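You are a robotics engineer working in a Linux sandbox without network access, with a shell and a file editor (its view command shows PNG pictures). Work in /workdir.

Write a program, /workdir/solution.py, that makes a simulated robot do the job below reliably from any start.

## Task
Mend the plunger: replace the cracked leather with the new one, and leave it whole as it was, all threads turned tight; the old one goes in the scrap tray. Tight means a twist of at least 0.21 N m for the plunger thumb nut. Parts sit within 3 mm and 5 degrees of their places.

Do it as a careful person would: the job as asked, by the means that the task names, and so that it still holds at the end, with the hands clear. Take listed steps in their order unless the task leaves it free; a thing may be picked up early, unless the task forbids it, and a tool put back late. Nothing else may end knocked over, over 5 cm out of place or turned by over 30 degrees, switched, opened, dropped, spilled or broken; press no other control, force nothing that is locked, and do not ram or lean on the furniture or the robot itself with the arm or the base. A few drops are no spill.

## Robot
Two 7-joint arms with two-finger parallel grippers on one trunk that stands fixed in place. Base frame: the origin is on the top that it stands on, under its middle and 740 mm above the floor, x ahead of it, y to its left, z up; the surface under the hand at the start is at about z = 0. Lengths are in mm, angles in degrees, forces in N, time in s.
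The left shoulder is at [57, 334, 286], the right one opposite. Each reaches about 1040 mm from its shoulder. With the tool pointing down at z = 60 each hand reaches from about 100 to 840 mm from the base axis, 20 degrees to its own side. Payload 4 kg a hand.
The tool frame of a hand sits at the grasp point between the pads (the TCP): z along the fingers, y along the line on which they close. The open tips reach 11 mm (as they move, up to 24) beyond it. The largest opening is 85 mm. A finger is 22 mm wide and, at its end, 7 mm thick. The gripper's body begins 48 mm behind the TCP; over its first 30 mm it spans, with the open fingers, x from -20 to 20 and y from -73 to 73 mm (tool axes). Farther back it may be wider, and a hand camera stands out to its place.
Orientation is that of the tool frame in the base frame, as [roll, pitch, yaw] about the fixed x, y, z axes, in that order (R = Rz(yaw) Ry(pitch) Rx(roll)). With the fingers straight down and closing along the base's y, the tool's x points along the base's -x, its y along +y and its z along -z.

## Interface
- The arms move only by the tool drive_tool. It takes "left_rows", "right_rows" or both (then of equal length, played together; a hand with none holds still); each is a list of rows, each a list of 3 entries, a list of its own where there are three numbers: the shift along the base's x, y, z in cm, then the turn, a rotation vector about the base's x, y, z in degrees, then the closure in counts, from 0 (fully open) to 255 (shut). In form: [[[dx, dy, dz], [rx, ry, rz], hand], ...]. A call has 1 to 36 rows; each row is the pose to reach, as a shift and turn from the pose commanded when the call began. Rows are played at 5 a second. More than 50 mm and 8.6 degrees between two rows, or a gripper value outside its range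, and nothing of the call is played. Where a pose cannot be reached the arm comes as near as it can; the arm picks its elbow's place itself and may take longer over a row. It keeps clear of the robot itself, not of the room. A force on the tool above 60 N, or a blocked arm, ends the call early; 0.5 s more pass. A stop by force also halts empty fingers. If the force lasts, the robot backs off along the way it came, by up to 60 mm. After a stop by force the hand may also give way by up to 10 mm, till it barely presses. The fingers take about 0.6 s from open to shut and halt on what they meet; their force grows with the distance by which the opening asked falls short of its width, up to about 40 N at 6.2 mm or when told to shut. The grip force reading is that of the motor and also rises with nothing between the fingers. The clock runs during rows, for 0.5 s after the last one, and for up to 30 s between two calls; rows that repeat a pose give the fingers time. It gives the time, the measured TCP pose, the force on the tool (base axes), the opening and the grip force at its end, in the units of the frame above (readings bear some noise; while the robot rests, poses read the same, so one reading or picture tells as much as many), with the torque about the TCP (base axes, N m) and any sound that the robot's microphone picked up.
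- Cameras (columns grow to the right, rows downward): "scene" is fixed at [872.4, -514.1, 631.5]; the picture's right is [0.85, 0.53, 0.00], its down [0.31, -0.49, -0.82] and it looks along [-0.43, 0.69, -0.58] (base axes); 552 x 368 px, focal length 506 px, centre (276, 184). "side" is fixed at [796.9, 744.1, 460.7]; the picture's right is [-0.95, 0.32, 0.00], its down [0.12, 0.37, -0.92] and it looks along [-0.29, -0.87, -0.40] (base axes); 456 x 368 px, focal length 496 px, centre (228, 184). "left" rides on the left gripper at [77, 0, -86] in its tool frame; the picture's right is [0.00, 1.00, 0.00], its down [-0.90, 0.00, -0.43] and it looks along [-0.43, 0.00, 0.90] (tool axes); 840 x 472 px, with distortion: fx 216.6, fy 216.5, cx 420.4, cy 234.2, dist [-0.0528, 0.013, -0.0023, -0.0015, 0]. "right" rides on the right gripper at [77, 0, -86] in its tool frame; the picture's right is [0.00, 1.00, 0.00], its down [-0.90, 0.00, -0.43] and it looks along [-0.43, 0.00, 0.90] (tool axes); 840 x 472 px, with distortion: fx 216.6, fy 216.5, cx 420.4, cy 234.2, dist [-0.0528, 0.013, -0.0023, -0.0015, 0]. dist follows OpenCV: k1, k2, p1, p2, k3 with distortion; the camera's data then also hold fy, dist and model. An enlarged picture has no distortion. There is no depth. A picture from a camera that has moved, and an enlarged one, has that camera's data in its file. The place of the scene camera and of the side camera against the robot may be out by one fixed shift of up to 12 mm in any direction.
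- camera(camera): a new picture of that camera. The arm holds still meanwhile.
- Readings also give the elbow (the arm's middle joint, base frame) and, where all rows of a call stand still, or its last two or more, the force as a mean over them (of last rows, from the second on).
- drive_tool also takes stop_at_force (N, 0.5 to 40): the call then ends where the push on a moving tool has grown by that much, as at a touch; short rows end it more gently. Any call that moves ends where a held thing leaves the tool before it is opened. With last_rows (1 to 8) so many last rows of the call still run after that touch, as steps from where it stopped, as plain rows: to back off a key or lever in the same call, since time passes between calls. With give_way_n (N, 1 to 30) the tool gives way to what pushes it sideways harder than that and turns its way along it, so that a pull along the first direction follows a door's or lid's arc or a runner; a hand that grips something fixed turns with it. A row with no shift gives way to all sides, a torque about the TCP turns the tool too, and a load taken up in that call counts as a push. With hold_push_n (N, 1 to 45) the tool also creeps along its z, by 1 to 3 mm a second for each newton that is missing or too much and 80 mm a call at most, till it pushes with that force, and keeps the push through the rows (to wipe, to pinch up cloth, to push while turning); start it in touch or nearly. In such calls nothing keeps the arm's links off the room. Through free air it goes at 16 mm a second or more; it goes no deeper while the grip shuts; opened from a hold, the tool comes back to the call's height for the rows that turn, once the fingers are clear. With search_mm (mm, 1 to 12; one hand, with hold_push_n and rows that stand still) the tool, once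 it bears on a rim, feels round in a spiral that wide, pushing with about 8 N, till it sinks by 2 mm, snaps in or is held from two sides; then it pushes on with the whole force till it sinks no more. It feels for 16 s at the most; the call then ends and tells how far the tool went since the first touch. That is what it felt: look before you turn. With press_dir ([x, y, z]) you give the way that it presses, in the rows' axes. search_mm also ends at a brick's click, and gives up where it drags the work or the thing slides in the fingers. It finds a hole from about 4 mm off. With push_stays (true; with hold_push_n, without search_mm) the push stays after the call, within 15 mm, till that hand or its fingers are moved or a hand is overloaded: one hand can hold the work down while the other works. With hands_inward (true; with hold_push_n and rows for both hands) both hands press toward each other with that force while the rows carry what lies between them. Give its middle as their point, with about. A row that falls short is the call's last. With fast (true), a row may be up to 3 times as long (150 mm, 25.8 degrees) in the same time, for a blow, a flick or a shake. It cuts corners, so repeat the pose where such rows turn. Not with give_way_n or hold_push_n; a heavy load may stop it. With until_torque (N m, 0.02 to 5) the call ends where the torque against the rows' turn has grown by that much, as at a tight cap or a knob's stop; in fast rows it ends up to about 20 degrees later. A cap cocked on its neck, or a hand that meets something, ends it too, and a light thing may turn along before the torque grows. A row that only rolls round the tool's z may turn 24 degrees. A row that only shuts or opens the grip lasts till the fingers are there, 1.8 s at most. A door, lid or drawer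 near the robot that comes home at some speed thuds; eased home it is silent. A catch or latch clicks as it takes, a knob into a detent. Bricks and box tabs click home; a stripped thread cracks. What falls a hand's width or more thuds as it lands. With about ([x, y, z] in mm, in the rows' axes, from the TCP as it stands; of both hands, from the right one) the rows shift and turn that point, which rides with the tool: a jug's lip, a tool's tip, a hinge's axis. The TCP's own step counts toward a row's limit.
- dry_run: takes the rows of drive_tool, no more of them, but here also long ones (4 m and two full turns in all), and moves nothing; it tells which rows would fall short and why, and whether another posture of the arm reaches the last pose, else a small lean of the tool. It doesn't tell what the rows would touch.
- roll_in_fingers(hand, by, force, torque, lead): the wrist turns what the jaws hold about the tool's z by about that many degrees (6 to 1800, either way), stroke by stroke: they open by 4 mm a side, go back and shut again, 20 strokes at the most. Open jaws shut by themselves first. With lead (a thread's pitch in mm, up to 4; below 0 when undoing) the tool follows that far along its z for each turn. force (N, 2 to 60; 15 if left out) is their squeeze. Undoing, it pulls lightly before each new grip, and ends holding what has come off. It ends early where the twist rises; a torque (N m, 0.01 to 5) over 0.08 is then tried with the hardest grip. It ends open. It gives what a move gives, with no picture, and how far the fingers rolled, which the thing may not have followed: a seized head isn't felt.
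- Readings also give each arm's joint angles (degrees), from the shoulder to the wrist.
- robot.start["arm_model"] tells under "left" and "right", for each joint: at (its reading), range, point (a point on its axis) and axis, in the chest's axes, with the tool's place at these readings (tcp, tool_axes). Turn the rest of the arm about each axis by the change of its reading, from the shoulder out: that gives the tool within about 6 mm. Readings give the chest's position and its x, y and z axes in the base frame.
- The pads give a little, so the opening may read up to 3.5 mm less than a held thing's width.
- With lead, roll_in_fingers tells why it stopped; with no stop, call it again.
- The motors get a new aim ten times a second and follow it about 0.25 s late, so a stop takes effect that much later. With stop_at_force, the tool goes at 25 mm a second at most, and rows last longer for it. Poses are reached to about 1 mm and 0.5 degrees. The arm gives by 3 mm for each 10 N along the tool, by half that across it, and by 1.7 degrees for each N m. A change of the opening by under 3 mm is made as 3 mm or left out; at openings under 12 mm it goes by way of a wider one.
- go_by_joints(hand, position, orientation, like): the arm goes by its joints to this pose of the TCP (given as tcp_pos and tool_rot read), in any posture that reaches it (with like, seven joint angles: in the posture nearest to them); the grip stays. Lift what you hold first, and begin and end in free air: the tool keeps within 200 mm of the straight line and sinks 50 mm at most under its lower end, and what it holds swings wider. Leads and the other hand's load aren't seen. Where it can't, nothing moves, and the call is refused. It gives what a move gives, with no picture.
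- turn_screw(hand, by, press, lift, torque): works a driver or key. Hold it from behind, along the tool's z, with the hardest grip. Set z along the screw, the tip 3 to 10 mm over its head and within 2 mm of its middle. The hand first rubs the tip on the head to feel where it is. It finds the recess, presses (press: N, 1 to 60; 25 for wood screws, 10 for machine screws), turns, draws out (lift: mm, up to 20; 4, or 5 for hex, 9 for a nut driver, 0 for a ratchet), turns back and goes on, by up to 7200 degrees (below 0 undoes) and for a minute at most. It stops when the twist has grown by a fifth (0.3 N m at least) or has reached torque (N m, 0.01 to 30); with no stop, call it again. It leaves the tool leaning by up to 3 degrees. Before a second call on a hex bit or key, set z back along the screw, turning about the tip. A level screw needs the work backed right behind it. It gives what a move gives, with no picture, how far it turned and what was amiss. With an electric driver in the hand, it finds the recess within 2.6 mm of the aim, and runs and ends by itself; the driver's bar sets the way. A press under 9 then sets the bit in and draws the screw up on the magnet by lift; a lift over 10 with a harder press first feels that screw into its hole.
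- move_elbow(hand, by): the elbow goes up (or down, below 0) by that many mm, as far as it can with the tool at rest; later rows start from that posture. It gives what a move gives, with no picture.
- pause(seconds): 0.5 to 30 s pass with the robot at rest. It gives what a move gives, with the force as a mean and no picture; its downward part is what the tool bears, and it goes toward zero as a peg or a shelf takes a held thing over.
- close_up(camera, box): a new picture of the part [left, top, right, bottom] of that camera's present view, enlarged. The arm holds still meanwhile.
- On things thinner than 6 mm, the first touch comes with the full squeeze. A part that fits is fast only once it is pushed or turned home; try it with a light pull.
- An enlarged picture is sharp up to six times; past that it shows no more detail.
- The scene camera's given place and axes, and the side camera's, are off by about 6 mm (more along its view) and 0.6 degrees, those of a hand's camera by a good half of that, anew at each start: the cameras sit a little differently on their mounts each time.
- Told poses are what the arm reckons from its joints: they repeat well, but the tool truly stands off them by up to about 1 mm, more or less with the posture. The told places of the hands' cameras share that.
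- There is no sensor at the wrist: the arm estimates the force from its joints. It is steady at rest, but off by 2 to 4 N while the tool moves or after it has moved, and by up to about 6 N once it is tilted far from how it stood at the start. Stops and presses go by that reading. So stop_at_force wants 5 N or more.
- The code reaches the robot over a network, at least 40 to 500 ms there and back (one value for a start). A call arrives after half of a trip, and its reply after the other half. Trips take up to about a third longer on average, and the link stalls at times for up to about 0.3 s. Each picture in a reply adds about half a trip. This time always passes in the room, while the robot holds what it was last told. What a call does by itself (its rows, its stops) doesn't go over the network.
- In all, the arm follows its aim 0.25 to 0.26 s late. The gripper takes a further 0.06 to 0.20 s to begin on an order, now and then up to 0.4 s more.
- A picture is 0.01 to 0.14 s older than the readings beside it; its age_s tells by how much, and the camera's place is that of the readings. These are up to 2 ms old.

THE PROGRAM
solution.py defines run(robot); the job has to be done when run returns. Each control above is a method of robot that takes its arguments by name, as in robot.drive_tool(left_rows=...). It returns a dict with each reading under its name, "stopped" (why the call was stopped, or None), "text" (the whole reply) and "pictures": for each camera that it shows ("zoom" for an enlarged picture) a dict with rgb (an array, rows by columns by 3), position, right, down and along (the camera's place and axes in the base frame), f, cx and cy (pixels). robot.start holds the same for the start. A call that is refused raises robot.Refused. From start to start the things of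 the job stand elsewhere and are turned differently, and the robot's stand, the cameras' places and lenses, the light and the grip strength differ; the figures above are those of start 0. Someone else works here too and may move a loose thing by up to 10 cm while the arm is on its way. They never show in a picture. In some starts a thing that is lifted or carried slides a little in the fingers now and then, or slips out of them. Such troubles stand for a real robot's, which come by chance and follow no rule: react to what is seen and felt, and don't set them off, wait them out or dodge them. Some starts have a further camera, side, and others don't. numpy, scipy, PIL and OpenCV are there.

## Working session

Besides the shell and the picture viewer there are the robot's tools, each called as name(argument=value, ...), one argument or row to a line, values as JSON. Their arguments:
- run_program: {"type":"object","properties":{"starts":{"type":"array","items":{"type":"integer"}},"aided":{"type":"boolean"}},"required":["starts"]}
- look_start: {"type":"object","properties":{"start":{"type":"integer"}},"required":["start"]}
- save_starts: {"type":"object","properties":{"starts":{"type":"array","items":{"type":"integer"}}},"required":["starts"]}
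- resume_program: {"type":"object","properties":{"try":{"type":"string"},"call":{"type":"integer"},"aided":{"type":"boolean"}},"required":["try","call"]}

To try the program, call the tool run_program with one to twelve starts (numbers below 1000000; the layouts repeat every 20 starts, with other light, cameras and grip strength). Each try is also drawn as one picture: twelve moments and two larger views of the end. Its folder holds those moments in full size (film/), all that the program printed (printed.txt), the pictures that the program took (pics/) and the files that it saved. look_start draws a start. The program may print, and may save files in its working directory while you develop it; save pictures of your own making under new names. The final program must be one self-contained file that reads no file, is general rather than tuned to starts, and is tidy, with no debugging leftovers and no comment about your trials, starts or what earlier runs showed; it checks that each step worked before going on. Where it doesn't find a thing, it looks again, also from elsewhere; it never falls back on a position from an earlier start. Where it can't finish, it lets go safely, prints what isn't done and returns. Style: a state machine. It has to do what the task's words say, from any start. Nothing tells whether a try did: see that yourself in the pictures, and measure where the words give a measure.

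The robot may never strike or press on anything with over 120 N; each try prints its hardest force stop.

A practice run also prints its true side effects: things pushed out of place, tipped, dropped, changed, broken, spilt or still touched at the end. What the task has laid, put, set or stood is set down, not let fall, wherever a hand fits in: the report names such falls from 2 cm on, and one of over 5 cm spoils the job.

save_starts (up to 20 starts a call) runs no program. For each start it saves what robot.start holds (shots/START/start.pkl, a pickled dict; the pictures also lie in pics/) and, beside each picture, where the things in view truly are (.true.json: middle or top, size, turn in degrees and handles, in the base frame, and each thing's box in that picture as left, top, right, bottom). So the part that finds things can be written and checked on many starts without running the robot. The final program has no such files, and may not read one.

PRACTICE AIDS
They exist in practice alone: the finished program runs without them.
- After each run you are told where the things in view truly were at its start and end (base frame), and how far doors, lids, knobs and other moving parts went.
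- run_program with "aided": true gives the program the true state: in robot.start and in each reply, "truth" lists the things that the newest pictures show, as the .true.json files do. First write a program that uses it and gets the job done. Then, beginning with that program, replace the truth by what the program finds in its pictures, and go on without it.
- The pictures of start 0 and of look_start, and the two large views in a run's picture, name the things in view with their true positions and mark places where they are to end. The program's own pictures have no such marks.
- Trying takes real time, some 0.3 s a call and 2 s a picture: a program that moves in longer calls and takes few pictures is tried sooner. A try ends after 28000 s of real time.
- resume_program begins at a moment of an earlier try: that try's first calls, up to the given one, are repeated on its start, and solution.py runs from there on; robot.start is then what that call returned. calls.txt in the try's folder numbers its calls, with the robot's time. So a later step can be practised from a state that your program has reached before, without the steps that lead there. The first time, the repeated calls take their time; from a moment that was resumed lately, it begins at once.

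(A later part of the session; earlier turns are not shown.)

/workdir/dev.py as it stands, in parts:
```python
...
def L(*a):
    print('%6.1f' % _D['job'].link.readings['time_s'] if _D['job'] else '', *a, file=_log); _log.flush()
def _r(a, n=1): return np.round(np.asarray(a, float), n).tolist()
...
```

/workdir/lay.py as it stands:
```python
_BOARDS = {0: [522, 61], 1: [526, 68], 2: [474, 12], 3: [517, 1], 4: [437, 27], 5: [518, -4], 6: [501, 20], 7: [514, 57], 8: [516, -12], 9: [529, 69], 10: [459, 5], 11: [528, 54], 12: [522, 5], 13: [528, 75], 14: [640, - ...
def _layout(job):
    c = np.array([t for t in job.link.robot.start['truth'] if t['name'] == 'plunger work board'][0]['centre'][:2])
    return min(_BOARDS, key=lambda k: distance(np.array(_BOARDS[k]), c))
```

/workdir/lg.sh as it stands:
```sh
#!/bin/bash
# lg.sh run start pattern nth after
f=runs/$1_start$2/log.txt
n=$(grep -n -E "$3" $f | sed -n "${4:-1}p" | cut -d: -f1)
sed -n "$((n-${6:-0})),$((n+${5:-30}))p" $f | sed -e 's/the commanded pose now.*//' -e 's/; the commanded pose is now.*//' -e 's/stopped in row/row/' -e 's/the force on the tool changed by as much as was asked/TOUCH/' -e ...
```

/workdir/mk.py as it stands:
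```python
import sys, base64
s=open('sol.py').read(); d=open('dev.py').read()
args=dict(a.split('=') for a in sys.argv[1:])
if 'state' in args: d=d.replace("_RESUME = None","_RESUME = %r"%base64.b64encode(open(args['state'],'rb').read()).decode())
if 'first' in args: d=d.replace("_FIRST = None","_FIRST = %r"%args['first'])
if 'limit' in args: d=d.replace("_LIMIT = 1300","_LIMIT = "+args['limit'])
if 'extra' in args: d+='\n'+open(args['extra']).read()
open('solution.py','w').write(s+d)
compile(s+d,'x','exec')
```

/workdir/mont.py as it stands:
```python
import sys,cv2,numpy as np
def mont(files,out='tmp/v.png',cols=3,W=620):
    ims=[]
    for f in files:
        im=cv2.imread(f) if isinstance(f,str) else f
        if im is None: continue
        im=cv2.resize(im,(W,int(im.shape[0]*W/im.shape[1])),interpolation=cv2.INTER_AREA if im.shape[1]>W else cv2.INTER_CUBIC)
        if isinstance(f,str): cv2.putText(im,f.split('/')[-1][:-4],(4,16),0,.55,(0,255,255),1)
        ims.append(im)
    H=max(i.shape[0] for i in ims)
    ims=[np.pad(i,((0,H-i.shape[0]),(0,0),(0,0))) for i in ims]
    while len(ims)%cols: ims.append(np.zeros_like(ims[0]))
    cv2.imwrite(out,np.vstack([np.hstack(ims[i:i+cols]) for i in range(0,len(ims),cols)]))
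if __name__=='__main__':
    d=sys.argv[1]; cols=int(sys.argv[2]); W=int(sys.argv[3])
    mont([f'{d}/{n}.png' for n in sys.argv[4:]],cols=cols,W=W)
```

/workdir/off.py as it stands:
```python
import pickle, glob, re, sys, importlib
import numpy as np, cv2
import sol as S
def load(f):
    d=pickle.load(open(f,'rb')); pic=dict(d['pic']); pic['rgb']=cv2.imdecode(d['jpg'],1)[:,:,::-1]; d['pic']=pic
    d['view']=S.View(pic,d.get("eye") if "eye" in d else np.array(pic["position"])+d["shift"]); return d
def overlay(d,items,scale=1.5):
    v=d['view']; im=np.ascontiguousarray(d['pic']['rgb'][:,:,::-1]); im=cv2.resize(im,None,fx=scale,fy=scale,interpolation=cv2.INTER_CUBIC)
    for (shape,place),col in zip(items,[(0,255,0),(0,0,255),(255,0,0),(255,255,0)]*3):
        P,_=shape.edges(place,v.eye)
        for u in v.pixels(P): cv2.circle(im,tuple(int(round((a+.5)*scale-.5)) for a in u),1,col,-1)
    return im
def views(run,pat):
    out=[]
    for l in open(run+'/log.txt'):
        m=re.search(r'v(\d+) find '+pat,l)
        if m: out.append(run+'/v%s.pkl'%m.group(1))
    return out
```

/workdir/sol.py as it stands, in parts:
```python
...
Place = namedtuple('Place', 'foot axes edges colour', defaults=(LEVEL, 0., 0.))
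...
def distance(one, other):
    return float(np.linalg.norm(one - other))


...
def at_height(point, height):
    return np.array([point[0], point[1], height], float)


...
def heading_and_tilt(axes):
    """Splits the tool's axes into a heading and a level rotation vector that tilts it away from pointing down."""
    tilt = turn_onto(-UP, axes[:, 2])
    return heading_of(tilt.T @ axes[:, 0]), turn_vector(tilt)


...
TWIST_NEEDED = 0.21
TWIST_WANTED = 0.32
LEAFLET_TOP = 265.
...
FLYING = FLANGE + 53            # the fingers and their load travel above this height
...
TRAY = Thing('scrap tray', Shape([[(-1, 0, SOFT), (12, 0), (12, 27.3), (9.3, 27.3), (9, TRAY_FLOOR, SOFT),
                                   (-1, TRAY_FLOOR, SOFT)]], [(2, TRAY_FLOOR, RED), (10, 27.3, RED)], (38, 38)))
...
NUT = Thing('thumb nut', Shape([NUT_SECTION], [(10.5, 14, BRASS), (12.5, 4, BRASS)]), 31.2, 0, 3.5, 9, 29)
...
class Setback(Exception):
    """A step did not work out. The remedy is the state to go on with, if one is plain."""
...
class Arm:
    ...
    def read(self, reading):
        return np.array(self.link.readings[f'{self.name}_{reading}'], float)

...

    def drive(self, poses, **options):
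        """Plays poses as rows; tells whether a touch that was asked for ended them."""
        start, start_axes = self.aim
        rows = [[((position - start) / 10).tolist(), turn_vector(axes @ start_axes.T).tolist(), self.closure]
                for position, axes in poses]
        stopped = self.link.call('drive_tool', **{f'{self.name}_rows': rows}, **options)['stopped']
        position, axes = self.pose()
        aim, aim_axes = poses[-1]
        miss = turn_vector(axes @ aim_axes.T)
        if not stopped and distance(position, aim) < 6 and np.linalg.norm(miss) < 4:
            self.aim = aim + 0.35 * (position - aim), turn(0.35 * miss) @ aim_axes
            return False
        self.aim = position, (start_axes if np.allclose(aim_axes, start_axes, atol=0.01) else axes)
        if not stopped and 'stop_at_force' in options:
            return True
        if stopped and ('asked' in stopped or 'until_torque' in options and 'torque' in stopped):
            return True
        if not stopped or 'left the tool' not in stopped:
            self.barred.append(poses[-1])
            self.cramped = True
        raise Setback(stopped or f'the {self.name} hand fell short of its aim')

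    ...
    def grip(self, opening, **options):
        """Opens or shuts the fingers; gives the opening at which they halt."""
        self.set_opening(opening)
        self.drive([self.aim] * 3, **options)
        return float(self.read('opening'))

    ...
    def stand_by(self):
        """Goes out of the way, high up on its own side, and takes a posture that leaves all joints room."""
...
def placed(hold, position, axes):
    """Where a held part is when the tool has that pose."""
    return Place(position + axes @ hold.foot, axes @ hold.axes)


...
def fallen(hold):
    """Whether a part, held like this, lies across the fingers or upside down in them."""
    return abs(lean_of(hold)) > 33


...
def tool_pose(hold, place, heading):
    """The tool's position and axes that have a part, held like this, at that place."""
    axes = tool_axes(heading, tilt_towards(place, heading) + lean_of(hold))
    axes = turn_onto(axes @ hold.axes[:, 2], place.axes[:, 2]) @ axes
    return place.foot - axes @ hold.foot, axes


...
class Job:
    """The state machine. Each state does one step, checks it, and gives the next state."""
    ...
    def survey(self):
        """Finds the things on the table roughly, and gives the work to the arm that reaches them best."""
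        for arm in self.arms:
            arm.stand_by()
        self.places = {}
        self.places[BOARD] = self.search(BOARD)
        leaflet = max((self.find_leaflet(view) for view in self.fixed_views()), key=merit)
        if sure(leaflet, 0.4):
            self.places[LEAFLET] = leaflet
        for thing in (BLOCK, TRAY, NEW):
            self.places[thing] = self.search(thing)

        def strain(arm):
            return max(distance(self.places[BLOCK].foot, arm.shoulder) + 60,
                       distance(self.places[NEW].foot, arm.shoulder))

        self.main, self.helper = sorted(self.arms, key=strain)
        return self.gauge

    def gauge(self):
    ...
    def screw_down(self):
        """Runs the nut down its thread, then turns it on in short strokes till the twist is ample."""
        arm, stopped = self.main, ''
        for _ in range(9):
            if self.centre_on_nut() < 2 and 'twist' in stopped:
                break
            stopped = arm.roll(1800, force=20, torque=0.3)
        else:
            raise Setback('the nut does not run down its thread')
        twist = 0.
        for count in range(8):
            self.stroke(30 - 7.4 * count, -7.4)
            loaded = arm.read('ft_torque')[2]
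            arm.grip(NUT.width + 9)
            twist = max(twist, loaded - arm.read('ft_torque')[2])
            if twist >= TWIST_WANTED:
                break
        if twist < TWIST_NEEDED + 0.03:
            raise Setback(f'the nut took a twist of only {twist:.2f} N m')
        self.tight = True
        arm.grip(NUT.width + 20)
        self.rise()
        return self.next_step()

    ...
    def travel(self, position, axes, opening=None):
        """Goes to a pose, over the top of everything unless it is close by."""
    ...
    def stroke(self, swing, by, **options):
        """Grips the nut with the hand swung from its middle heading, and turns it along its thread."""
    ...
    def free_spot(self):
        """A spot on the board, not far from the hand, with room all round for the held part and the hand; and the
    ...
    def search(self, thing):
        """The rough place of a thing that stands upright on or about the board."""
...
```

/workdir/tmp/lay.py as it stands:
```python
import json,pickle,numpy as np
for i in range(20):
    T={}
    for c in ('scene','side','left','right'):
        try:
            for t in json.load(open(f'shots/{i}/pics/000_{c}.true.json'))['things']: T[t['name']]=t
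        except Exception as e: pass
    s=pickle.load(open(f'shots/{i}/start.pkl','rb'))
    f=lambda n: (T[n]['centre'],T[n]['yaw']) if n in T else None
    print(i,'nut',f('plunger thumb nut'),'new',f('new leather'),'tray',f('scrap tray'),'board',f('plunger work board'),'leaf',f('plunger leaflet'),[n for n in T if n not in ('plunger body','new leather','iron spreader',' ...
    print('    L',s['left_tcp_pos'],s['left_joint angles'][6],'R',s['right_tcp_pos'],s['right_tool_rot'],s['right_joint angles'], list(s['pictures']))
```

```bash
cd /workdir; python3 - <<'E'
s=open('sol.py').read()
def rep(a,b):
    global s
    assert s.count(a)==1,(s.count(a),a); s=s.replace(a,b)
rep('''        self.main, self.helper = sorted(self.arms, key=strain)
''','''        self.main, self.helper = sorted(self.arms, key=strain)
        self.helper.stand_by()
''')
rep('''    def drive(self, poses, **options):
        """Plays poses as rows; tells whether a touch that was asked for ended them."""''','''    def drive(self, poses, again=True, **options):
        """Plays poses as rows, the last one again after a near miss; tells whether an asked-for touch ended them."""''')
rep('''        if not stopped or 'left the tool' not in stopped:
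''','''        if not stopped and again and distance(position, aim) < 12 and np.linalg.norm(miss) < 4:
            return self.drive(poses[-1:] * 2, again=False, **options)
        if not stopped or 'left the tool' not in stopped:
''')
rep('''        twist = 0.
        for count in range(8):
            self.stroke(30 - 7.4 * count, -7.4)
            loaded = arm.read('ft_torque')[2]
            arm.grip(NUT.width + 9)
            twist = max(twist, loaded - arm.read('ft_torque')[2])
            if twist >= TWIST_WANTED:
                break
        if twist < TWIST_NEEDED + 0.03:
            raise Setback(f'the nut took a twist of only {twist:.2f} N m')
''','''        twists = [0., 0.]
        for count in range(12):
            self.stroke(44 - 7.4 * count, -7.4)
            loaded = arm.read('ft_torque')[2]
            arm.grip(NUT.width + 9)
            twists = sorted(twists + [loaded - arm.read('ft_torque')[2]])
            if twists[-2] >= TWIST_WANTED:
                break
        if twists[-2] < TWIST_NEEDED + 0.03:
            raise Setback(f'the nut took a twist of only {twists[-2]:.2f} N m')
''')
rep('''turns it on in short strokes till the twist is ample."""''','''turns it on in short strokes till two of them meet ample twist."""''')
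rep("TWIST_WANTED = 0.32","TWIST_WANTED = 0.3")
open('sol.py','w').write(s)
E
awk 'length>120{print FILENAME": "FNR}' sol.py
cat lay.py > x3.py; cat >> x3.py <<'E'
_plan = {}
def _dropper(name):
    f = getattr(Job, name)
    @_ft.wraps(f)
    def g(self):
        if not _plan:
            k = _layout(self); _plan['rng'] = np.random.default_rng(int(abs(self.link.robot.start['left_tcp_pos'][0]) * 10) + k + _SEED)
            _plan['left'] = dict(_WHICH[k % len(_WHICH)])
        key = self.held and (self.held.name[:3], name)
        if _plan['left'].get(key) and not fallen(self.hold):
            _plan['left'][key] -= 1; rng = _plan['rng']; arm = self.main
            here = placed(self.hold, *arm.aim).foot
            goal = self.stud if name == 'fit' else self.places[TRAY].foot if name == 'scrap' else self.free_spot()[0]
            spot = here + rng.uniform(0.15, 0.85) * (goal - here)
            position, axes = tool_pose(self.hold, Place(at_height(spot, FLYING)), heading_and_tilt(arm.aim[1])[0])
            self.travel(position, axes)
            L('DROP', self.held.name, 'at', _r(spot - self.stud))
            arm.grip(arm.read('opening') + 8); arm.grip(0)
            raise Setback('dropped on purpose')
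        return f(self)
    setattr(Job, name, g)
_SEED = 0
_WHICH = [{('thu', 'park'): 1, ('new', 'fit'): 1}, {('thu', 'fit'): 1, ('cra', 'scrap'): 1}, {('spr', 'park'): 1, ('thu', 'fit'): 1}]
_dropper('park'); _dropper('fit'); _dropper('scrap')
_ov = Job.overviews
def _ov2(self):
    if _layout(self) in (0, 10, 13) and self.stud is None:
        f = self.fixed_cameras; self.fixed_cameras = []
        g = _ov(self); first = next(g); self.fixed_cameras = f
        yield first; yield from g
    else: yield from _ov(self)
Job.overviews = _ov2
E
python3 mk.py limit=1500 extra=x3.py; cp sol.py tmp/sol_023.py
```

```text
(no output)
```

run_program(
  starts=[140,141,142,143,144,145,147,148,150,152,153,156],
  aided=true,
)

```text
start 140: the program ran to its end; ended at 878 s after 299 calls; force stops 0; side effects: none; picture: runs/023_start140/film.png
truly, at the start (base frame, mm): plunger body middle [547.0, 37.0, 53.0], turned 47.0 degrees; new leather middle [517.0, -135.0, 18.0], turned -40.0 degrees; iron spreader middle [543.0, 32.0, 74.0], turned 47.0 degrees; plunger thumb nut middle [543.0, 32.0, 94.0], turned 47.0 degrees; cracked leather middle [543.0, 32.0, 66.0], turned 47.0 degrees; scrap top [485.0, 225.0, 13.0], turned 92.0 degrees; scrap tray middle [485.0, 225.0, 23.0], turned 92.0 degrees; plunger leaflet middle [234.0, -28.0, 133.0], turned 93.0 degrees; plunger work board middle [522.0, 61.0, 5.0], turned 92.0 degrees
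truly, at the end (base frame, mm): plunger body middle [548.0, 37.0, 53.0], turned 47.0 degrees; new leather middle [544.0, 32.0, 66.0], turned 153.0 degrees; iron spreader middle [544.0, 31.0, 74.0], turned -32.0 degrees; plunger thumb nut middle [543.0, 32.0, 94.0], turned -150.0 degrees; cracked leather middle [485.0, 225.0, 22.0], turned 37.0 degrees; scrap top [485.0, 225.0, 13.0], turned 92.0 degrees; scrap tray middle [485.0, 225.0, 23.0], turned 92.0 degrees
Setback in "park": dropped on purpose
Setback in "fit": dropped on purpose
Setback in "fetch": stopped in row 3 (left hand): the held thing left the tool; the commanded pose is now the measured one
The plunger is mended: new leather in, nut tight, cracked leather in the scrap tray.

start 141: the program ran to its end; ended at 1000 s after 331 calls; force stops 0; side effects: none; picture: runs/023_start141/film.png
truly, at the start (base frame, mm): plunger body middle [555.0, 44.0, 53.0], turned 75.0 degrees; new leather middle [469.0, -180.0, 14.0], turned -157.0 degrees; iron spreader middle [553.0, 38.0, 74.0], turned 75.0 degrees; plunger thumb nut middle [553.0, 38.0, 94.0], turned 75.0 degrees; cracked leather middle [553.0, 38.0, 66.0], turned 75.0 degrees; scrap top [498.0, 233.0, 13.0], turned 89.0 degrees; scrap tray middle [498.0, 233.0, 23.0], turned 89.0 degrees; plunger work board middle [526.0, 68.0, 5.0], turned 89.0 degrees; plunger leaflet middle [208.0, 58.0, 133.0], turned 94.0 degrees
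truly, at the end (base frame, mm): plunger body middle [554.0, 44.0, 53.0], turned 75.0 degrees; new leather middle [554.0, 38.0, 66.0], turned -98.0 degrees; iron spreader middle [554.0, 38.0, 74.0], turned -8.0 degrees; plunger thumb nut middle [553.0, 38.0, 94.0], turned 60.0 degrees; cracked leather middle [498.0, 234.0, 22.0], turned 150.0 degrees; scrap top [498.0, 234.0, 13.0], turned 90.0 degrees; scrap tray middle [498.0, 234.0, 23.0], turned 90.0 degrees
Setback in "scrap": dropped on purpose
Setback in "fit": dropped on purpose
The plunger is mended: new leather in, nut tight, cracked leather in the scrap tray.

start 142: the program ran to its end; ended at 1504 s after 724 calls; force stops 0; side effects: none; picture: runs/023_start142/film.png
truly, at the start (base frame, mm): plunger body middle [449.0, -17.0, 53.0], turned 78.0 degrees; new leather middle [512.0, -166.0, 18.0], turned 29.0 degrees; iron spreader middle [447.0, -23.0, 74.0], turned 78.0 degrees; plunger thumb nut middle [447.0, -23.0, 94.0], turned 78.0 degrees; cracked leather middle [447.0, -23.0, 66.0], turned 78.0 degrees; scrap top [438.0, 176.0, 13.0], turned 92.0 degrees; scrap tray middle [438.0, 176.0, 23.0], turned 92.0 degrees; plunger work board middle [474.0, 12.0, 5.0], turned 92.0 degrees; plunger leaflet middle [205.0, 34.0, 133.0], turned 93.0 degrees
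truly, at the end (base frame, mm): plunger body middle [448.0, -17.0, 53.0], turned 78.0 degrees; new leather middle [512.0, -166.0, 18.0], turned 29.0 degrees; iron spreader middle [412.0, -97.0, 24.0], turned 162.0 degrees; plunger thumb nut middle [558.0, -13.0, 16.0], turned 83.0 degrees; cracked leather middle [444.0, -17.0, 69.0], turned 78.0 degrees; scrap top [438.0, 176.0, 13.0], turned 92.0 degrees; plunger work board middle [474.0, 12.0, 5.0], turned 92.0 degrees; plunger leaflet middle [205.0, 34.0, 133.0], turned 93.0 degrees; scrap tray middle [438.0, 176.0, 23.0], turned 92.0 degrees
Setback in "park": dropped on purpose
Setback in "fetch": the spreader cannot be made out
Setback in "fetch": the cracked leather cannot be made out
Setback in "fetch": the cracked leather cannot be made out
Setback in "fetch": the spreader cannot be made out
Setback in "fetch": the cracked leather cannot be made out
Setback in "fetch": the cracked leather cannot be made out
Setback in "fetch": the cracked leather cannot be made out
Setback in "fetch": the cracked leather cannot be made out
TIME UP

start 143: the program ran to its end; ended at 830 s after 302 calls; force stops 0; side effects: none; picture: runs/023_start143/film.png
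truly, at the start (base frame, mm): plunger body middle [563.0, -36.0, 53.0], turned 90.0 degrees; new leather middle [519.0, -153.0, 18.0], turned -115.0 degrees; iron spreader middle [563.0, -42.0, 74.0], turned 90.0 degrees; plunger thumb nut middle [563.0, -42.0, 94.0], turned 90.0 degrees; cracked leather middle [563.0, -42.0, 66.0], turned 90.0 degrees; scrap top [491.0, 167.0, 13.0], turned 88.0 degrees; scrap tray middle [491.0, 167.0, 23.0], turned 88.0 degrees; plunger leaflet middle [265.0, 1.0, 133.0], turned 91.0 degrees; plunger work board middle [517.0, 1.0, 5.0], turned 88.0 degrees
truly, at the end (base frame, mm): plunger body middle [563.0, -36.0, 53.0], turned 90.0 degrees; new leather middle [563.0, -42.0, 66.0], turned -118.0 degrees; iron spreader middle [563.0, -42.0, 74.0], turned 140.0 degrees; plunger thumb nut middle [563.0, -42.0, 94.0], turned 33.0 degrees; cracked leather middle [492.0, 167.0, 22.0], turned 99.0 degrees; scrap top [491.0, 167.0, 13.0], turned 88.0 degrees; scrap tray middle [491.0, 167.0, 23.0], turned 88.0 degrees
Setback in "park": dropped on purpose
Setback in "fit": dropped on purpose
Setback in "fit": stopped in row 3 (right hand): the held thing left the tool; the commanded pose is now the measured one
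The plunger is mended: new leather in, nut tight, cracked leather in the scrap tray.

start 144: the program ran to its end; ended at 815 s after 294 calls; force stops 0; side effects: none; picture: runs/023_start144/film.png
truly, at the start (base frame, mm): plunger body middle [429.0, 49.0, 53.0], turned 128.0 degrees; new leather middle [468.0, -190.0, 18.0], turned 75.0 degrees; iron spreader middle [433.0, 44.0, 74.0], turned 128.0 degrees; plunger thumb nut middle [433.0, 44.0, 94.0], turned 128.0 degrees; cracked leather middle [433.0, 44.0, 66.0], turned 128.0 degrees; scrap top [397.0, 190.0, 13.0], turned 93.0 degrees; scrap tray middle [397.0, 190.0, 23.0], turned 93.0 degrees; plunger leaflet middle [186.0, -6.0, 133.0], turned 92.0 degrees; plunger work board middle [437.0, 27.0, 5.0], turned 93.0 degrees
truly, at the end (base frame, mm): plunger body middle [429.0, 49.0, 53.0], turned 128.0 degrees; new leather middle [432.0, 43.0, 66.0], turned 94.0 degrees; iron spreader middle [433.0, 44.0, 74.0], turned -129.0 degrees; plunger thumb nut middle [433.0, 44.0, 94.0], turned -74.0 degrees; cracked leather middle [398.0, 191.0, 22.0], turned 110.0 degrees; scrap top [397.0, 190.0, 13.0], turned 93.0 degrees; scrap tray middle [397.0, 190.0, 23.0], turned 93.0 degrees
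Setback in "scrap": dropped on purpose
Setback in "fit": dropped on purpose
Setback in "fit": stopped in row 12 (right hand): the held thing left the tool; the commanded pose is now the measured one
The plunger is mended: new leather in, nut tight, cracked leather in the scrap tray.

start 145: the program ran to its end; ended at 794 s after 264 calls; force stops 0; side effects: none; picture: runs/023_start145/film.png
truly, at the start (base frame, mm): plunger body middle [508.0, -14.0, 53.0], turned 124.0 degrees; new leather middle [534.0, -212.0, 18.0], turned -18.0 degrees; iron spreader middle [511.0, -19.0, 74.0], turned 124.0 degrees; plunger thumb nut middle [511.0, -19.0, 94.0], turned 124.0 degrees; cracked leather middle [511.0, -19.0, 66.0], turned 124.0 degrees; scrap top [487.0, 160.0, 13.0], turned 90.0 degrees; scrap tray middle [487.0, 160.0, 23.0], turned 90.0 degrees; plunger work board middle [518.0, -4.0, 5.0], turned 90.0 degrees; plunger leaflet middle [236.0, 10.0, 133.0], turned 103.0 degrees
truly, at the end (base frame, mm): plunger body middle [507.0, -14.0, 53.0], turned 123.0 degrees; new leather middle [511.0, -19.0, 66.0], turned -10.0 degrees; iron spreader middle [512.0, -19.0, 74.0], turned 41.0 degrees; plunger thumb nut middle [511.0, -19.0, 94.0], turned -163.0 degrees; cracked leather middle [487.0, 161.0, 22.0], turned 144.0 degrees; scrap top [487.0, 161.0, 13.0], turned 90.0 degrees; scrap tray middle [487.0, 161.0, 23.0], turned 90.0 degrees
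Setback in "park": dropped on purpose
Setback in "fit": dropped on purpose
The plunger is mended: new leather in, nut tight, cracked leather in the scrap tray.

start 147: the program ran to its end; ended at 805 s after 309 calls; force stops 0; side effects: none; picture: runs/023_start147/film.png
truly, at the start (base frame, mm): plunger body middle [507.0, 46.0, 53.0], turned 99.0 degrees; new leather middle [469.0, -127.0, 18.0], turned -76.0 degrees; iron spreader middle [508.0, 39.0, 74.0], turned 99.0 degrees; plunger thumb nut middle [508.0, 39.0, 94.0], turned 99.0 degrees; cracked leather middle [508.0, 39.0, 66.0], turned 99.0 degrees; scrap top [482.0, 222.0, 13.0], turned 91.0 degrees; scrap tray middle [482.0, 222.0, 23.0], turned 91.0 degrees; plunger leaflet middle [211.0, 29.0, 133.0], turned 104.0 degrees; plunger work board middle [514.0, 57.0, 5.0], turned 91.0 degrees
truly, at the end (base frame, mm): plunger body middle [507.0, 46.0, 53.0], turned 98.0 degrees; new leather middle [508.0, 39.0, 66.0], turned -76.0 degrees; iron spreader middle [508.0, 39.0, 74.0], turned 90.0 degrees; plunger thumb nut middle [507.0, 40.0, 94.0], turned 151.0 degrees; cracked leather middle [482.0, 222.0, 22.0], turned 131.0 degrees; scrap top [482.0, 222.0, 13.0], turned 91.0 degrees; scrap tray middle [482.0, 222.0, 23.0], turned 91.0 degrees
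Setback in "scrap": dropped on purpose
Setback in "fit": dropped on purpose
The plunger is mended: new leather in, nut tight, cracked leather in the scrap tray.

start 148: the program ran to its end; ended at 727 s after 239 calls; force stops 0; side effects: none; picture: runs/023_start148/film.png
truly, at the start (base frame, mm): plunger body middle [468.0, -38.0, 53.0], turned 97.0 degrees; new leather middle [466.0, -192.0, 18.0], turned 67.0 degrees; iron spreader middle [469.0, -44.0, 74.0], turned 97.0 degrees; plunger thumb nut middle [469.0, -44.0, 94.0], turned 97.0 degrees; cracked leather middle [469.0, -44.0, 66.0], turned 97.0 degrees; scrap top [493.0, 154.0, 13.0], turned 88.0 degrees; plunger leaflet middle [190.0, 18.0, 133.0], turned 81.0 degrees; scrap tray middle [493.0, 154.0, 23.0], turned 88.0 degrees; plunger work board middle [516.0, -12.0, 5.0], turned 88.0 degrees
truly, at the end (base frame, mm): plunger body middle [468.0, -38.0, 53.0], turned 97.0 degrees; new leather middle [470.0, -44.0, 66.0], turned 75.0 degrees; iron spreader middle [470.0, -44.0, 74.0], turned 132.0 degrees; plunger thumb nut middle [469.0, -44.0, 94.0], turned -164.0 degrees; cracked leather middle [493.0, 154.0, 22.0], turned 97.0 degrees; scrap top [493.0, 154.0, 13.0], turned 88.0 degrees; scrap tray middle [493.0, 154.0, 23.0], turned 88.0 degrees
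Setback in "park": dropped on purpose
Setback in "fit": dropped on purpose
The plunger is mended: new leather in, nut tight, cracked leather in the scrap tray.

start 150: the program ran to its end; ended at 1059 s after 349 calls; force stops 0; side effects: none; picture: runs/023_start150/film.png
truly, at the start (base frame, mm): plunger body middle [448.0, 9.0, 53.0], turned 42.0 degrees; new leather middle [380.0, -143.0, 18.0], turned -171.0 degrees; iron spreader middle [443.0, 5.0, 74.0], turned 42.0 degrees; plunger thumb nut middle [443.0, 5.0, 94.0], turned 42.0 degrees; cracked leather middle [443.0, 5.0, 66.0], turned 42.0 degrees; scrap top [535.0, 154.0, 13.0], turned 53.0 degrees; scrap tray middle [535.0, 154.0, 23.0], turned 53.0 degrees; plunger leaflet middle [224.0, 172.0, 133.0], turned 40.0 degrees; plunger work board middle [459.0, 5.0, 5.0], turned 53.0 degrees
truly, at the end (base frame, mm): plunger body middle [448.0, 9.0, 53.0], turned 42.0 degrees; new leather middle [443.0, 5.0, 66.0], turned -150.0 degrees; iron spreader middle [444.0, 5.0, 74.0], turned -79.0 degrees; plunger thumb nut middle [443.0, 5.0, 94.0], turned 96.0 degrees; cracked leather middle [536.0, 155.0, 22.0], turned 78.0 degrees; scrap top [535.0, 154.0, 13.0], turned 53.0 degrees; plunger leaflet middle [224.0, 172.0, 133.0], turned 40.0 degrees; scrap tray middle [535.0, 154.0, 23.0], turned 53.0 degrees
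Setback in "scrap": dropped on purpose
Setback in "fit": dropped on purpose
The plunger is mended: new leather in, nut tight, cracked leather in the scrap tray.

start 152: the program ran to its end; ended at 832 s after 272 calls; force stops 0; side effects: none; picture: runs/023_start152/film.png
truly, at the start (base frame, mm): plunger body middle [559.0, -99.0, 53.0], turned 87.0 degrees; new leather middle [386.0, -193.0, 18.0], turned 85.0 degrees; iron spreader middle [559.0, -105.0, 74.0], turned 87.0 degrees; plunger thumb nut middle [559.0, -105.0, 94.0], turned 87.0 degrees; cracked leather middle [559.0, -105.0, 66.0], turned 87.0 degrees; scrap top [411.0, -8.0, 13.0], turned -12.0 degrees; scrap tray middle [411.0, -8.0, 23.0], turned -12.0 degrees; plunger work board middle [522.0, 5.0, 5.0], turned 81.0 degrees; plunger leaflet middle [196.0, 22.0, 133.0], turned 88.0 degrees
truly, at the end (base frame, mm): plunger body middle [559.0, -99.0, 53.0], turned 87.0 degrees; new leather middle [559.0, -105.0, 66.0], turned 80.0 degrees; iron spreader middle [559.0, -106.0, 74.0], turned 95.0 degrees; plunger thumb nut middle [559.0, -105.0, 94.0], turned 112.0 degrees; cracked leather middle [410.0, -8.0, 22.0], turned 98.0 degrees; scrap top [411.0, -8.0, 13.0], turned -12.0 degrees
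Setback in "park": dropped on purpose
Setback in "fit": dropped on purpose
The plunger is mended: new leather in, nut tight, cracked leather in the scrap tray.

start 153: the program ran to its end; ended at 931 s after 312 calls; force stops 0; side effects: pl worn was dropped, not set down; picture: runs/023_start153/film.png
truly, at the start (base frame, mm): plunger body middle [585.0, 100.0, 53.0], turned 88.0 degrees; new leather middle [472.0, -134.0, 18.0], turned -105.0 degrees; iron spreader middle [585.0, 93.0, 74.0], turned 88.0 degrees; plunger thumb nut middle [585.0, 93.0, 94.0], turned 88.0 degrees; cracked leather middle [585.0, 93.0, 66.0], turned 88.0 degrees; scrap top [455.0, 82.0, 13.0], turned -114.0 degrees; plunger leaflet middle [241.0, 19.0, 133.0], turned 93.0 degrees; scrap tray middle [455.0, 82.0, 23.0], turned -114.0 degrees; plunger work board middle [528.0, 75.0, 5.0], turned 88.0 degrees
truly, at the end (base frame, mm): plunger body middle [585.0, 100.0, 53.0], turned 87.0 degrees; new leather middle [585.0, 94.0, 66.0], turned -86.0 degrees; iron spreader middle [586.0, 93.0, 74.0], turned 23.0 degrees; plunger thumb nut middle [585.0, 94.0, 94.0], turned -82.0 degrees; cracked leather middle [448.0, 107.0, 22.0], turned 75.0 degrees; scrap top [454.0, 83.0, 13.0], turned -114.0 degrees
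Setback in "scrap": dropped on purpose
Setback in "fetch": the fingers missed the spreader
Setback in "fit": dropped on purpose
The plunger is mended: new leather in, nut tight, cracked leather in the scrap tray.

start 156: the program ran to its end; ended at 923 s after 325 calls; force stops 0; side effects: none; picture: runs/023_start156/film.png
truly, at the start (base frame, mm): plunger body middle [694.0, -160.0, 53.0], turned -11.0 degrees; new leather middle [521.0, -194.0, 18.0], turned -152.0 degrees; iron spreader middle [688.0, -159.0, 74.0], turned -11.0 degrees; plunger thumb nut middle [688.0, -159.0, 94.0], turned -11.0 degrees; cracked leather middle [688.0, -159.0, 66.0], turned -11.0 degrees; scrap top [832.0, -115.0, 13.0], turned 5.0 degrees; plunger work board middle [670.0, -161.0, 5.0], turned 5.0 degrees; plunger leaflet middle [721.0, 151.0, 133.0], turned 0.0 degrees
truly, at the end (base frame, mm): plunger body middle [694.0, -160.0, 53.0], turned -11.0 degrees; new leather middle [689.0, -159.0, 66.0], turned -152.0 degrees; iron spreader middle [689.0, -159.0, 74.0], turned 77.0 degrees; plunger thumb nut middle [688.0, -159.0, 94.0], turned -43.0 degrees; cracked leather middle [832.0, -114.0, 22.0], turned 15.0 degrees; scrap top [832.0, -115.0, 13.0], turned 5.0 degrees
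Setback in "scrap": dropped on purpose
Setback in "fit": dropped on purpose
The plunger is mended: new leather in, nut tight, cracked leather in the scrap tray.
```

```bash
cd /workdir; flt() { grep -E "STATE|SETBACK|odd|loose|hold|short|stack|DROP" runs/$1/log.txt | sed -e 's/{.*//' -e 's/\.0\([],]\)/\1/g' -e 's/, /,/g' | cut -c1-170; }; flt 023_start142 | awk '/DROP/{p=34} p>0{print; p--}'; echo; flt 023_start153 | grep -B7 -A6 "missed" | head -20
```

```text
 337.8 DROP spreader at [-13.1,-37.5,22.1]
 340.7 STATE recover call 85 ['cracked leather'] spreader
 346.8   stack ['cracked leather'] [446.4,-23.6,58] ['1:0.76/0.98','2:0.61/0.85','0:0.62/0.43'] cam [78.7,-0.9,-87.2]
 346.8 STATE fetch call 88 ['cracked leather'] None
 349.0   v090 odd spreader [(0.28,[415,-98,9]),(0.14,[442,-53,37]),(0.13,[419,-78,37]),(0.13,[474,-44,37])] true [412,-97,24] 111
 351.8   v092 odd spreader [(0.49,[415,-90,9]),(0.32,[327,-224,0]),(0.18,[431,-81,37]),(0.13,[478,-28,37])] true [412,-97,24] 111
 356.5   v095 loose spreader [401.9,-102.2,30] tilt 112 e0.54 c0.42 err [0.3,0.9,1.2] 111
 362.4   v098 odd spreader [(0.15,[442,-53,37]),(0.14,[415,-78,37]),(0.12,[474,-48,37]),(0.14,[452,31,37])] true [412,-97,24] 111
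 365.2   v100 odd spreader [(0.29,[323,-224,0]),(0.2,[415,-78,37]),(0.07,[456,35,37]),(0.13,[481,-16,37])] true [412,-97,24] 111
 368.8   v102 odd spreader [(0.29,[247,-374,0]),(0.22,[202,-211,0]),(0.27,[450,-53,37]),(0.13,[481,-4,37])] true [412,-97,24] 111
 373.6   v104 odd spreader [(0.25,[385,-18,9]),(0.21,[469,-4,37]),(0.15,[488,36,9]),(0.22,[436,47,9])] true [412,-97,24] 111
 380.9   v107 loose spreader [222.6,-401.6,27.4] tilt 113 e0.11 c0.21 err [-188.1,-292.7,-1.6] 111
 387.9   v110 odd spreader [(0.15,[442,-53,37]),(0.12,[415,-78,37]),(0.12,[474,-48,37]),(0.14,[452,31,37])] true [412,-97,24] 111
 391.0   v112 odd spreader [(0.33,[323,-224,0]),(0.18,[431,-81,37]),(0.14,[478,-28,37]),(0.07,[456,35,37])] true [412,-97,24] 111
 394.9   v114 odd spreader [(0.2,[202,-207,0]),(0.2,[450,-53,37]),(0.14,[481,-4,37]),(0.14,[478,-36,37])] true [412,-97,24] 111
 400.1   v116 odd spreader [(0.26,[382,-22,9]),(0.19,[478,-20,37]),(0.23,[436,43,9]),(0.12,[488,32,9])] true [412,-97,24] 111
 406.6   v119 loose spreader [355.6,-205.5,21.2] tilt 112 e0.17 c0.23 err [-68.4,-109.7,-7.7] 111
 413.0   v122 odd spreader [(0.15,[442,-53,37]),(0.14,[415,-78,37]),(0.15,[452,31,37]),(0.12,[474,-48,37])] true [412,-97,24] 111
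 416.3   v124 odd spreader [(0.19,[415,-78,37]),(0.15,[478,-28,37]),(0.06,[387,230,9]),(0.09,[411,242,0])] true [412,-97,24] 111
 420.1   v126 odd spreader [(0.24,[450,-53,37]),(0.21,[202,-207,0]),(0.21,[418,-26,37]),(0.16,[447,-89,9])] true [412,-97,24] 111
 424.9   v128 odd spreader [(0.25,[385,-14,9]),(0.18,[469,-4,37]),(0.22,[436,47,9]),(0.15,[488,32,9])] true [412,-97,24] 111
 429.9   v131 loose spreader [397.4,-21.8,24.9] tilt 112 e0.61 c0.92 err [-2.8,72.7,-3.9] 111
 436.5   v135 loose spreader [410.8,-42.3,45] tilt 24 e0.31 c0.60 err [-6.5,55.2,32.9] 111
 443.0   v138 odd spreader [(0.15,[415,-78,37]),(0.13,[453,11,37]),(0.15,[422,-37,37]),(0.15,[425,-1,37])] true [412,-97,24] 111
 445.9   v140 odd spreader [(0.3,[344,-256,0]),(0.25,[423,-77,37]),(0.23,[425,3,37]),(0.14,[461,4,37])] true [412,-97,24] 111
 449.1   v142 odd spreader [(0.3,[255,-406,0]),(0.15,[454,-53,37]),(0.12,[481,-4,37]),(0.12,[479,-72,37])] true [412,-97,24] 111
 453.9   v144 odd spreader [(0.22,[453,7,37]),(0.18,[421,-9,37]),(0.16,[477,-16,37]),(0.23,[436,47,9])] true [412,-97,24] 111
 460.1   v147 loose spreader [315.8,-225.1,21.3] tilt 112 e0.11 c0.66 err [-91.9,-139.5,-7.5] 111
 465.5   v150 odd spreader [(0.15,[419,-78,37]),(0.15,[425,-1,37]),(0.15,[422,-37,37]),(0.13,[457,11,37])] true [412,-97,24] 111
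 468.3   v152 odd spreader [(0.27,[423,-77,37]),(0.2,[425,3,37]),(0.13,[461,4,37]),(0.07,[456,35,37])] true [412,-97,24] 111
 471.7   v154 odd spreader [(0.16,[450,-53,37]),(0.19,[202,-207,0]),(0.12,[479,-72,37]),(0.1,[481,-4,37])] true [412,-97,24] 111
 476.3   v156 odd spreader [(0.25,[385,-18,9]),(0.24,[457,3,37]),(0.19,[432,47,9]),(0.15,[473,-16,37])] true [412,-97,24] 111
 481.5   v159 loose spreader [406.7,-46.4,58.1] tilt 114 e0.50 c1.00 err [6.4,48.2,28.9] 111
 486.5   v162 odd spreader [(0.13,[457,11,37]),(0.15,[422,-37,37]),(0.14,[425,-1,37]),(0.07,[448,35,37])] true [412,-97,24] 111

 475.4 STATE fit call 137 [] new leather
 483.4   v142 hold new leather lifted [-0.6,-0.4,26.3] lean -0.0 moved [0,0,0] e0.84 err [-0.3,-0.1,0.3] 0
 488.5   short -1.1
 493.6   stack ['new leather'] [585.3,93.5,58] ['1:0.83/0.92','0:0.53/1.00'] cam [75.6,0.4,-91.4]
 493.6 STATE fetch call 148 ['new leather'] None
 497.3   v151 loose spreader [587.5,237.6,8.6] tilt 0 e0.88 c1.00 err [-0.5,-0.4,-0.4] 0
 499.6   v153 loose spreader [587.5,237.8,8.6] tilt 0 e0.89 c1.00 err [-0.5,-0.2,-0.4] 0
 506.5   SETBACK fetch the fingers missed the spreader 
 506.5 STATE recover call 156 ['new leather'] None
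 512.6   stack ['new leather'] [585.5,93,58] ['1:0.82/0.93','0:0.53/0.96'] cam [75.6,0.4,-91.4]
 512.6 STATE fetch call 160 ['new leather'] None
 516.4   v163 loose spreader [569.7,268.1,30.2] tilt 99 e0.28 c1.00 err [25.4,61.5,6.1] 0
 522.5   v166 odd spreader [(0.73,[541,194,9]),(0.24,[620,59,37]),(0.36,[575,157,9]),(0.14,[598,120,37])] true [542,194,22] 0
 527.4   v169 loose spreader [542,193.9,8.7] tilt 0 e0.88 c1.00 err [0,-0.1,-0.3] 0
```

```bash
cd /workdir; W=230 ./lg.sh 023 153 "missed" 1 3 5; grep -E "stack|STATE" runs/023_start142/log.txt | sed -e 's/{.*//' -e 's/\.0\([],]\)/\1/g' -e 's/, /,/g' | cut -c1-150 | sed -n 14,24p; python3 - <<'E'
from off import *
from mont import mont
import re
L=open('runs/023_start142/log.txt').read().split('\n')
idx=[i for i,l in enumerate(L) if 'stack [' in l and "'cracked" not in l.split('[')[1]][0]
n=[re.search(r'#(\d+)',l)[1] for l in L[:idx] if re.search(r'#(\d+)',l)][-1]
fs=['runs/023_start142/v095.pkl','runs/023_start142/v131.pkl','runs/023_start142/v%03d.pkl'%(int(n)+1),'runs/023_start153/v153.pkl']
mont([overlay(load(f),[],1.0) for f in fs],'tmp/v.png',2,700)
E
```

```text
 499.6     #152 driv l [587.2,237.5,102.1] [180,0,-10] F [-0.2,-1.3,-0.4] Tz 0.05 o 37.4 g 0.1 j [8,42,-2,84,1,53,-1]  
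 499.6   v153 loose spreader [587.5,237.8,8.6] tilt 0 e0.89 c1.00 err [-0.5,-0.2,-0.4] 0
 502.1     #154 driv l [587.7,237.4,76.8] [180,0,-10] F [0.1,-3,1] Tz -0.03 o 37.4 g 0.0 j [8,44,-2,85,1,50,-1]  
 504.7     #155 driv l [587.3,237.6,46.1] [180,0,-10] F [-1.1,-1.6,1] Tz -0.05 o 37.4 g 0.0 j [8,47,-2,86,2,46,-1]  
 506.5     #156 driv l [587.4,237.6,46.3] [180,0,-10] F [-1.3,-1.8,1] Tz -0.05 o 0.0 g 28.7 j [8,47,-2,86,2,46,-1]  
 506.5   SETBACK fetch the fingers missed the spreader {'new leather': ([585,93,67],0),'iron spreader': ([542,194,22],0),'plunger thumb nut': ([497,203,16],0),'cracked leather': ([448,107,22],180),'scrap tray': ([454,82,23],0)} []
 506.5 STATE recover call 156 ['new leather'] None
 508.7     #157 driv l [587.4,237.6,46.3] [180,0,-10] F [-1.4,-1.8,0.9] Tz -0.05 o 39.9 g 0.0 j [8,47,-2,86,2,46,-1]  
 510.6     #158 driv l [587.4,237.8,135.6] [180,0,-10] F [-1.9,-1.4,-0.3] Tz -0.07 o 39.9 g 0.1 j [8,39,-2,82,1,58,-1]  
 675.8 STATE recover call 263 [] None
 683.6   stack [] [446.8,-23.4,58] ['0:0.54/0.49','1:0.40/0.92','2:0.37/0.70'] cam [78.7,-0.9,-87.2]
 683.6 STATE fetch call 267 [] None
 857.4 STATE recover call 360 [] None
 864.0   stack [] [446.6,-23.3,58] ['0:0.54/0.52'] cam [78.7,-0.9,-87.2]
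 864.0 STATE fetch call 364 [] None
1025.4 STATE recover call 453 [] None
1032.7   stack [] [446.5,-23.3,58] ['0:0.55/0.48'] cam [78.7,-0.9,-87.2]
1032.7 STATE fetch call 457 [] None
1141.5 STATE recover call 516 [] None
1146.1   stack [] [446.6,-23.6,58] ['0:0.53/0.54'] cam [78.7,-0.9,-87.2]
```

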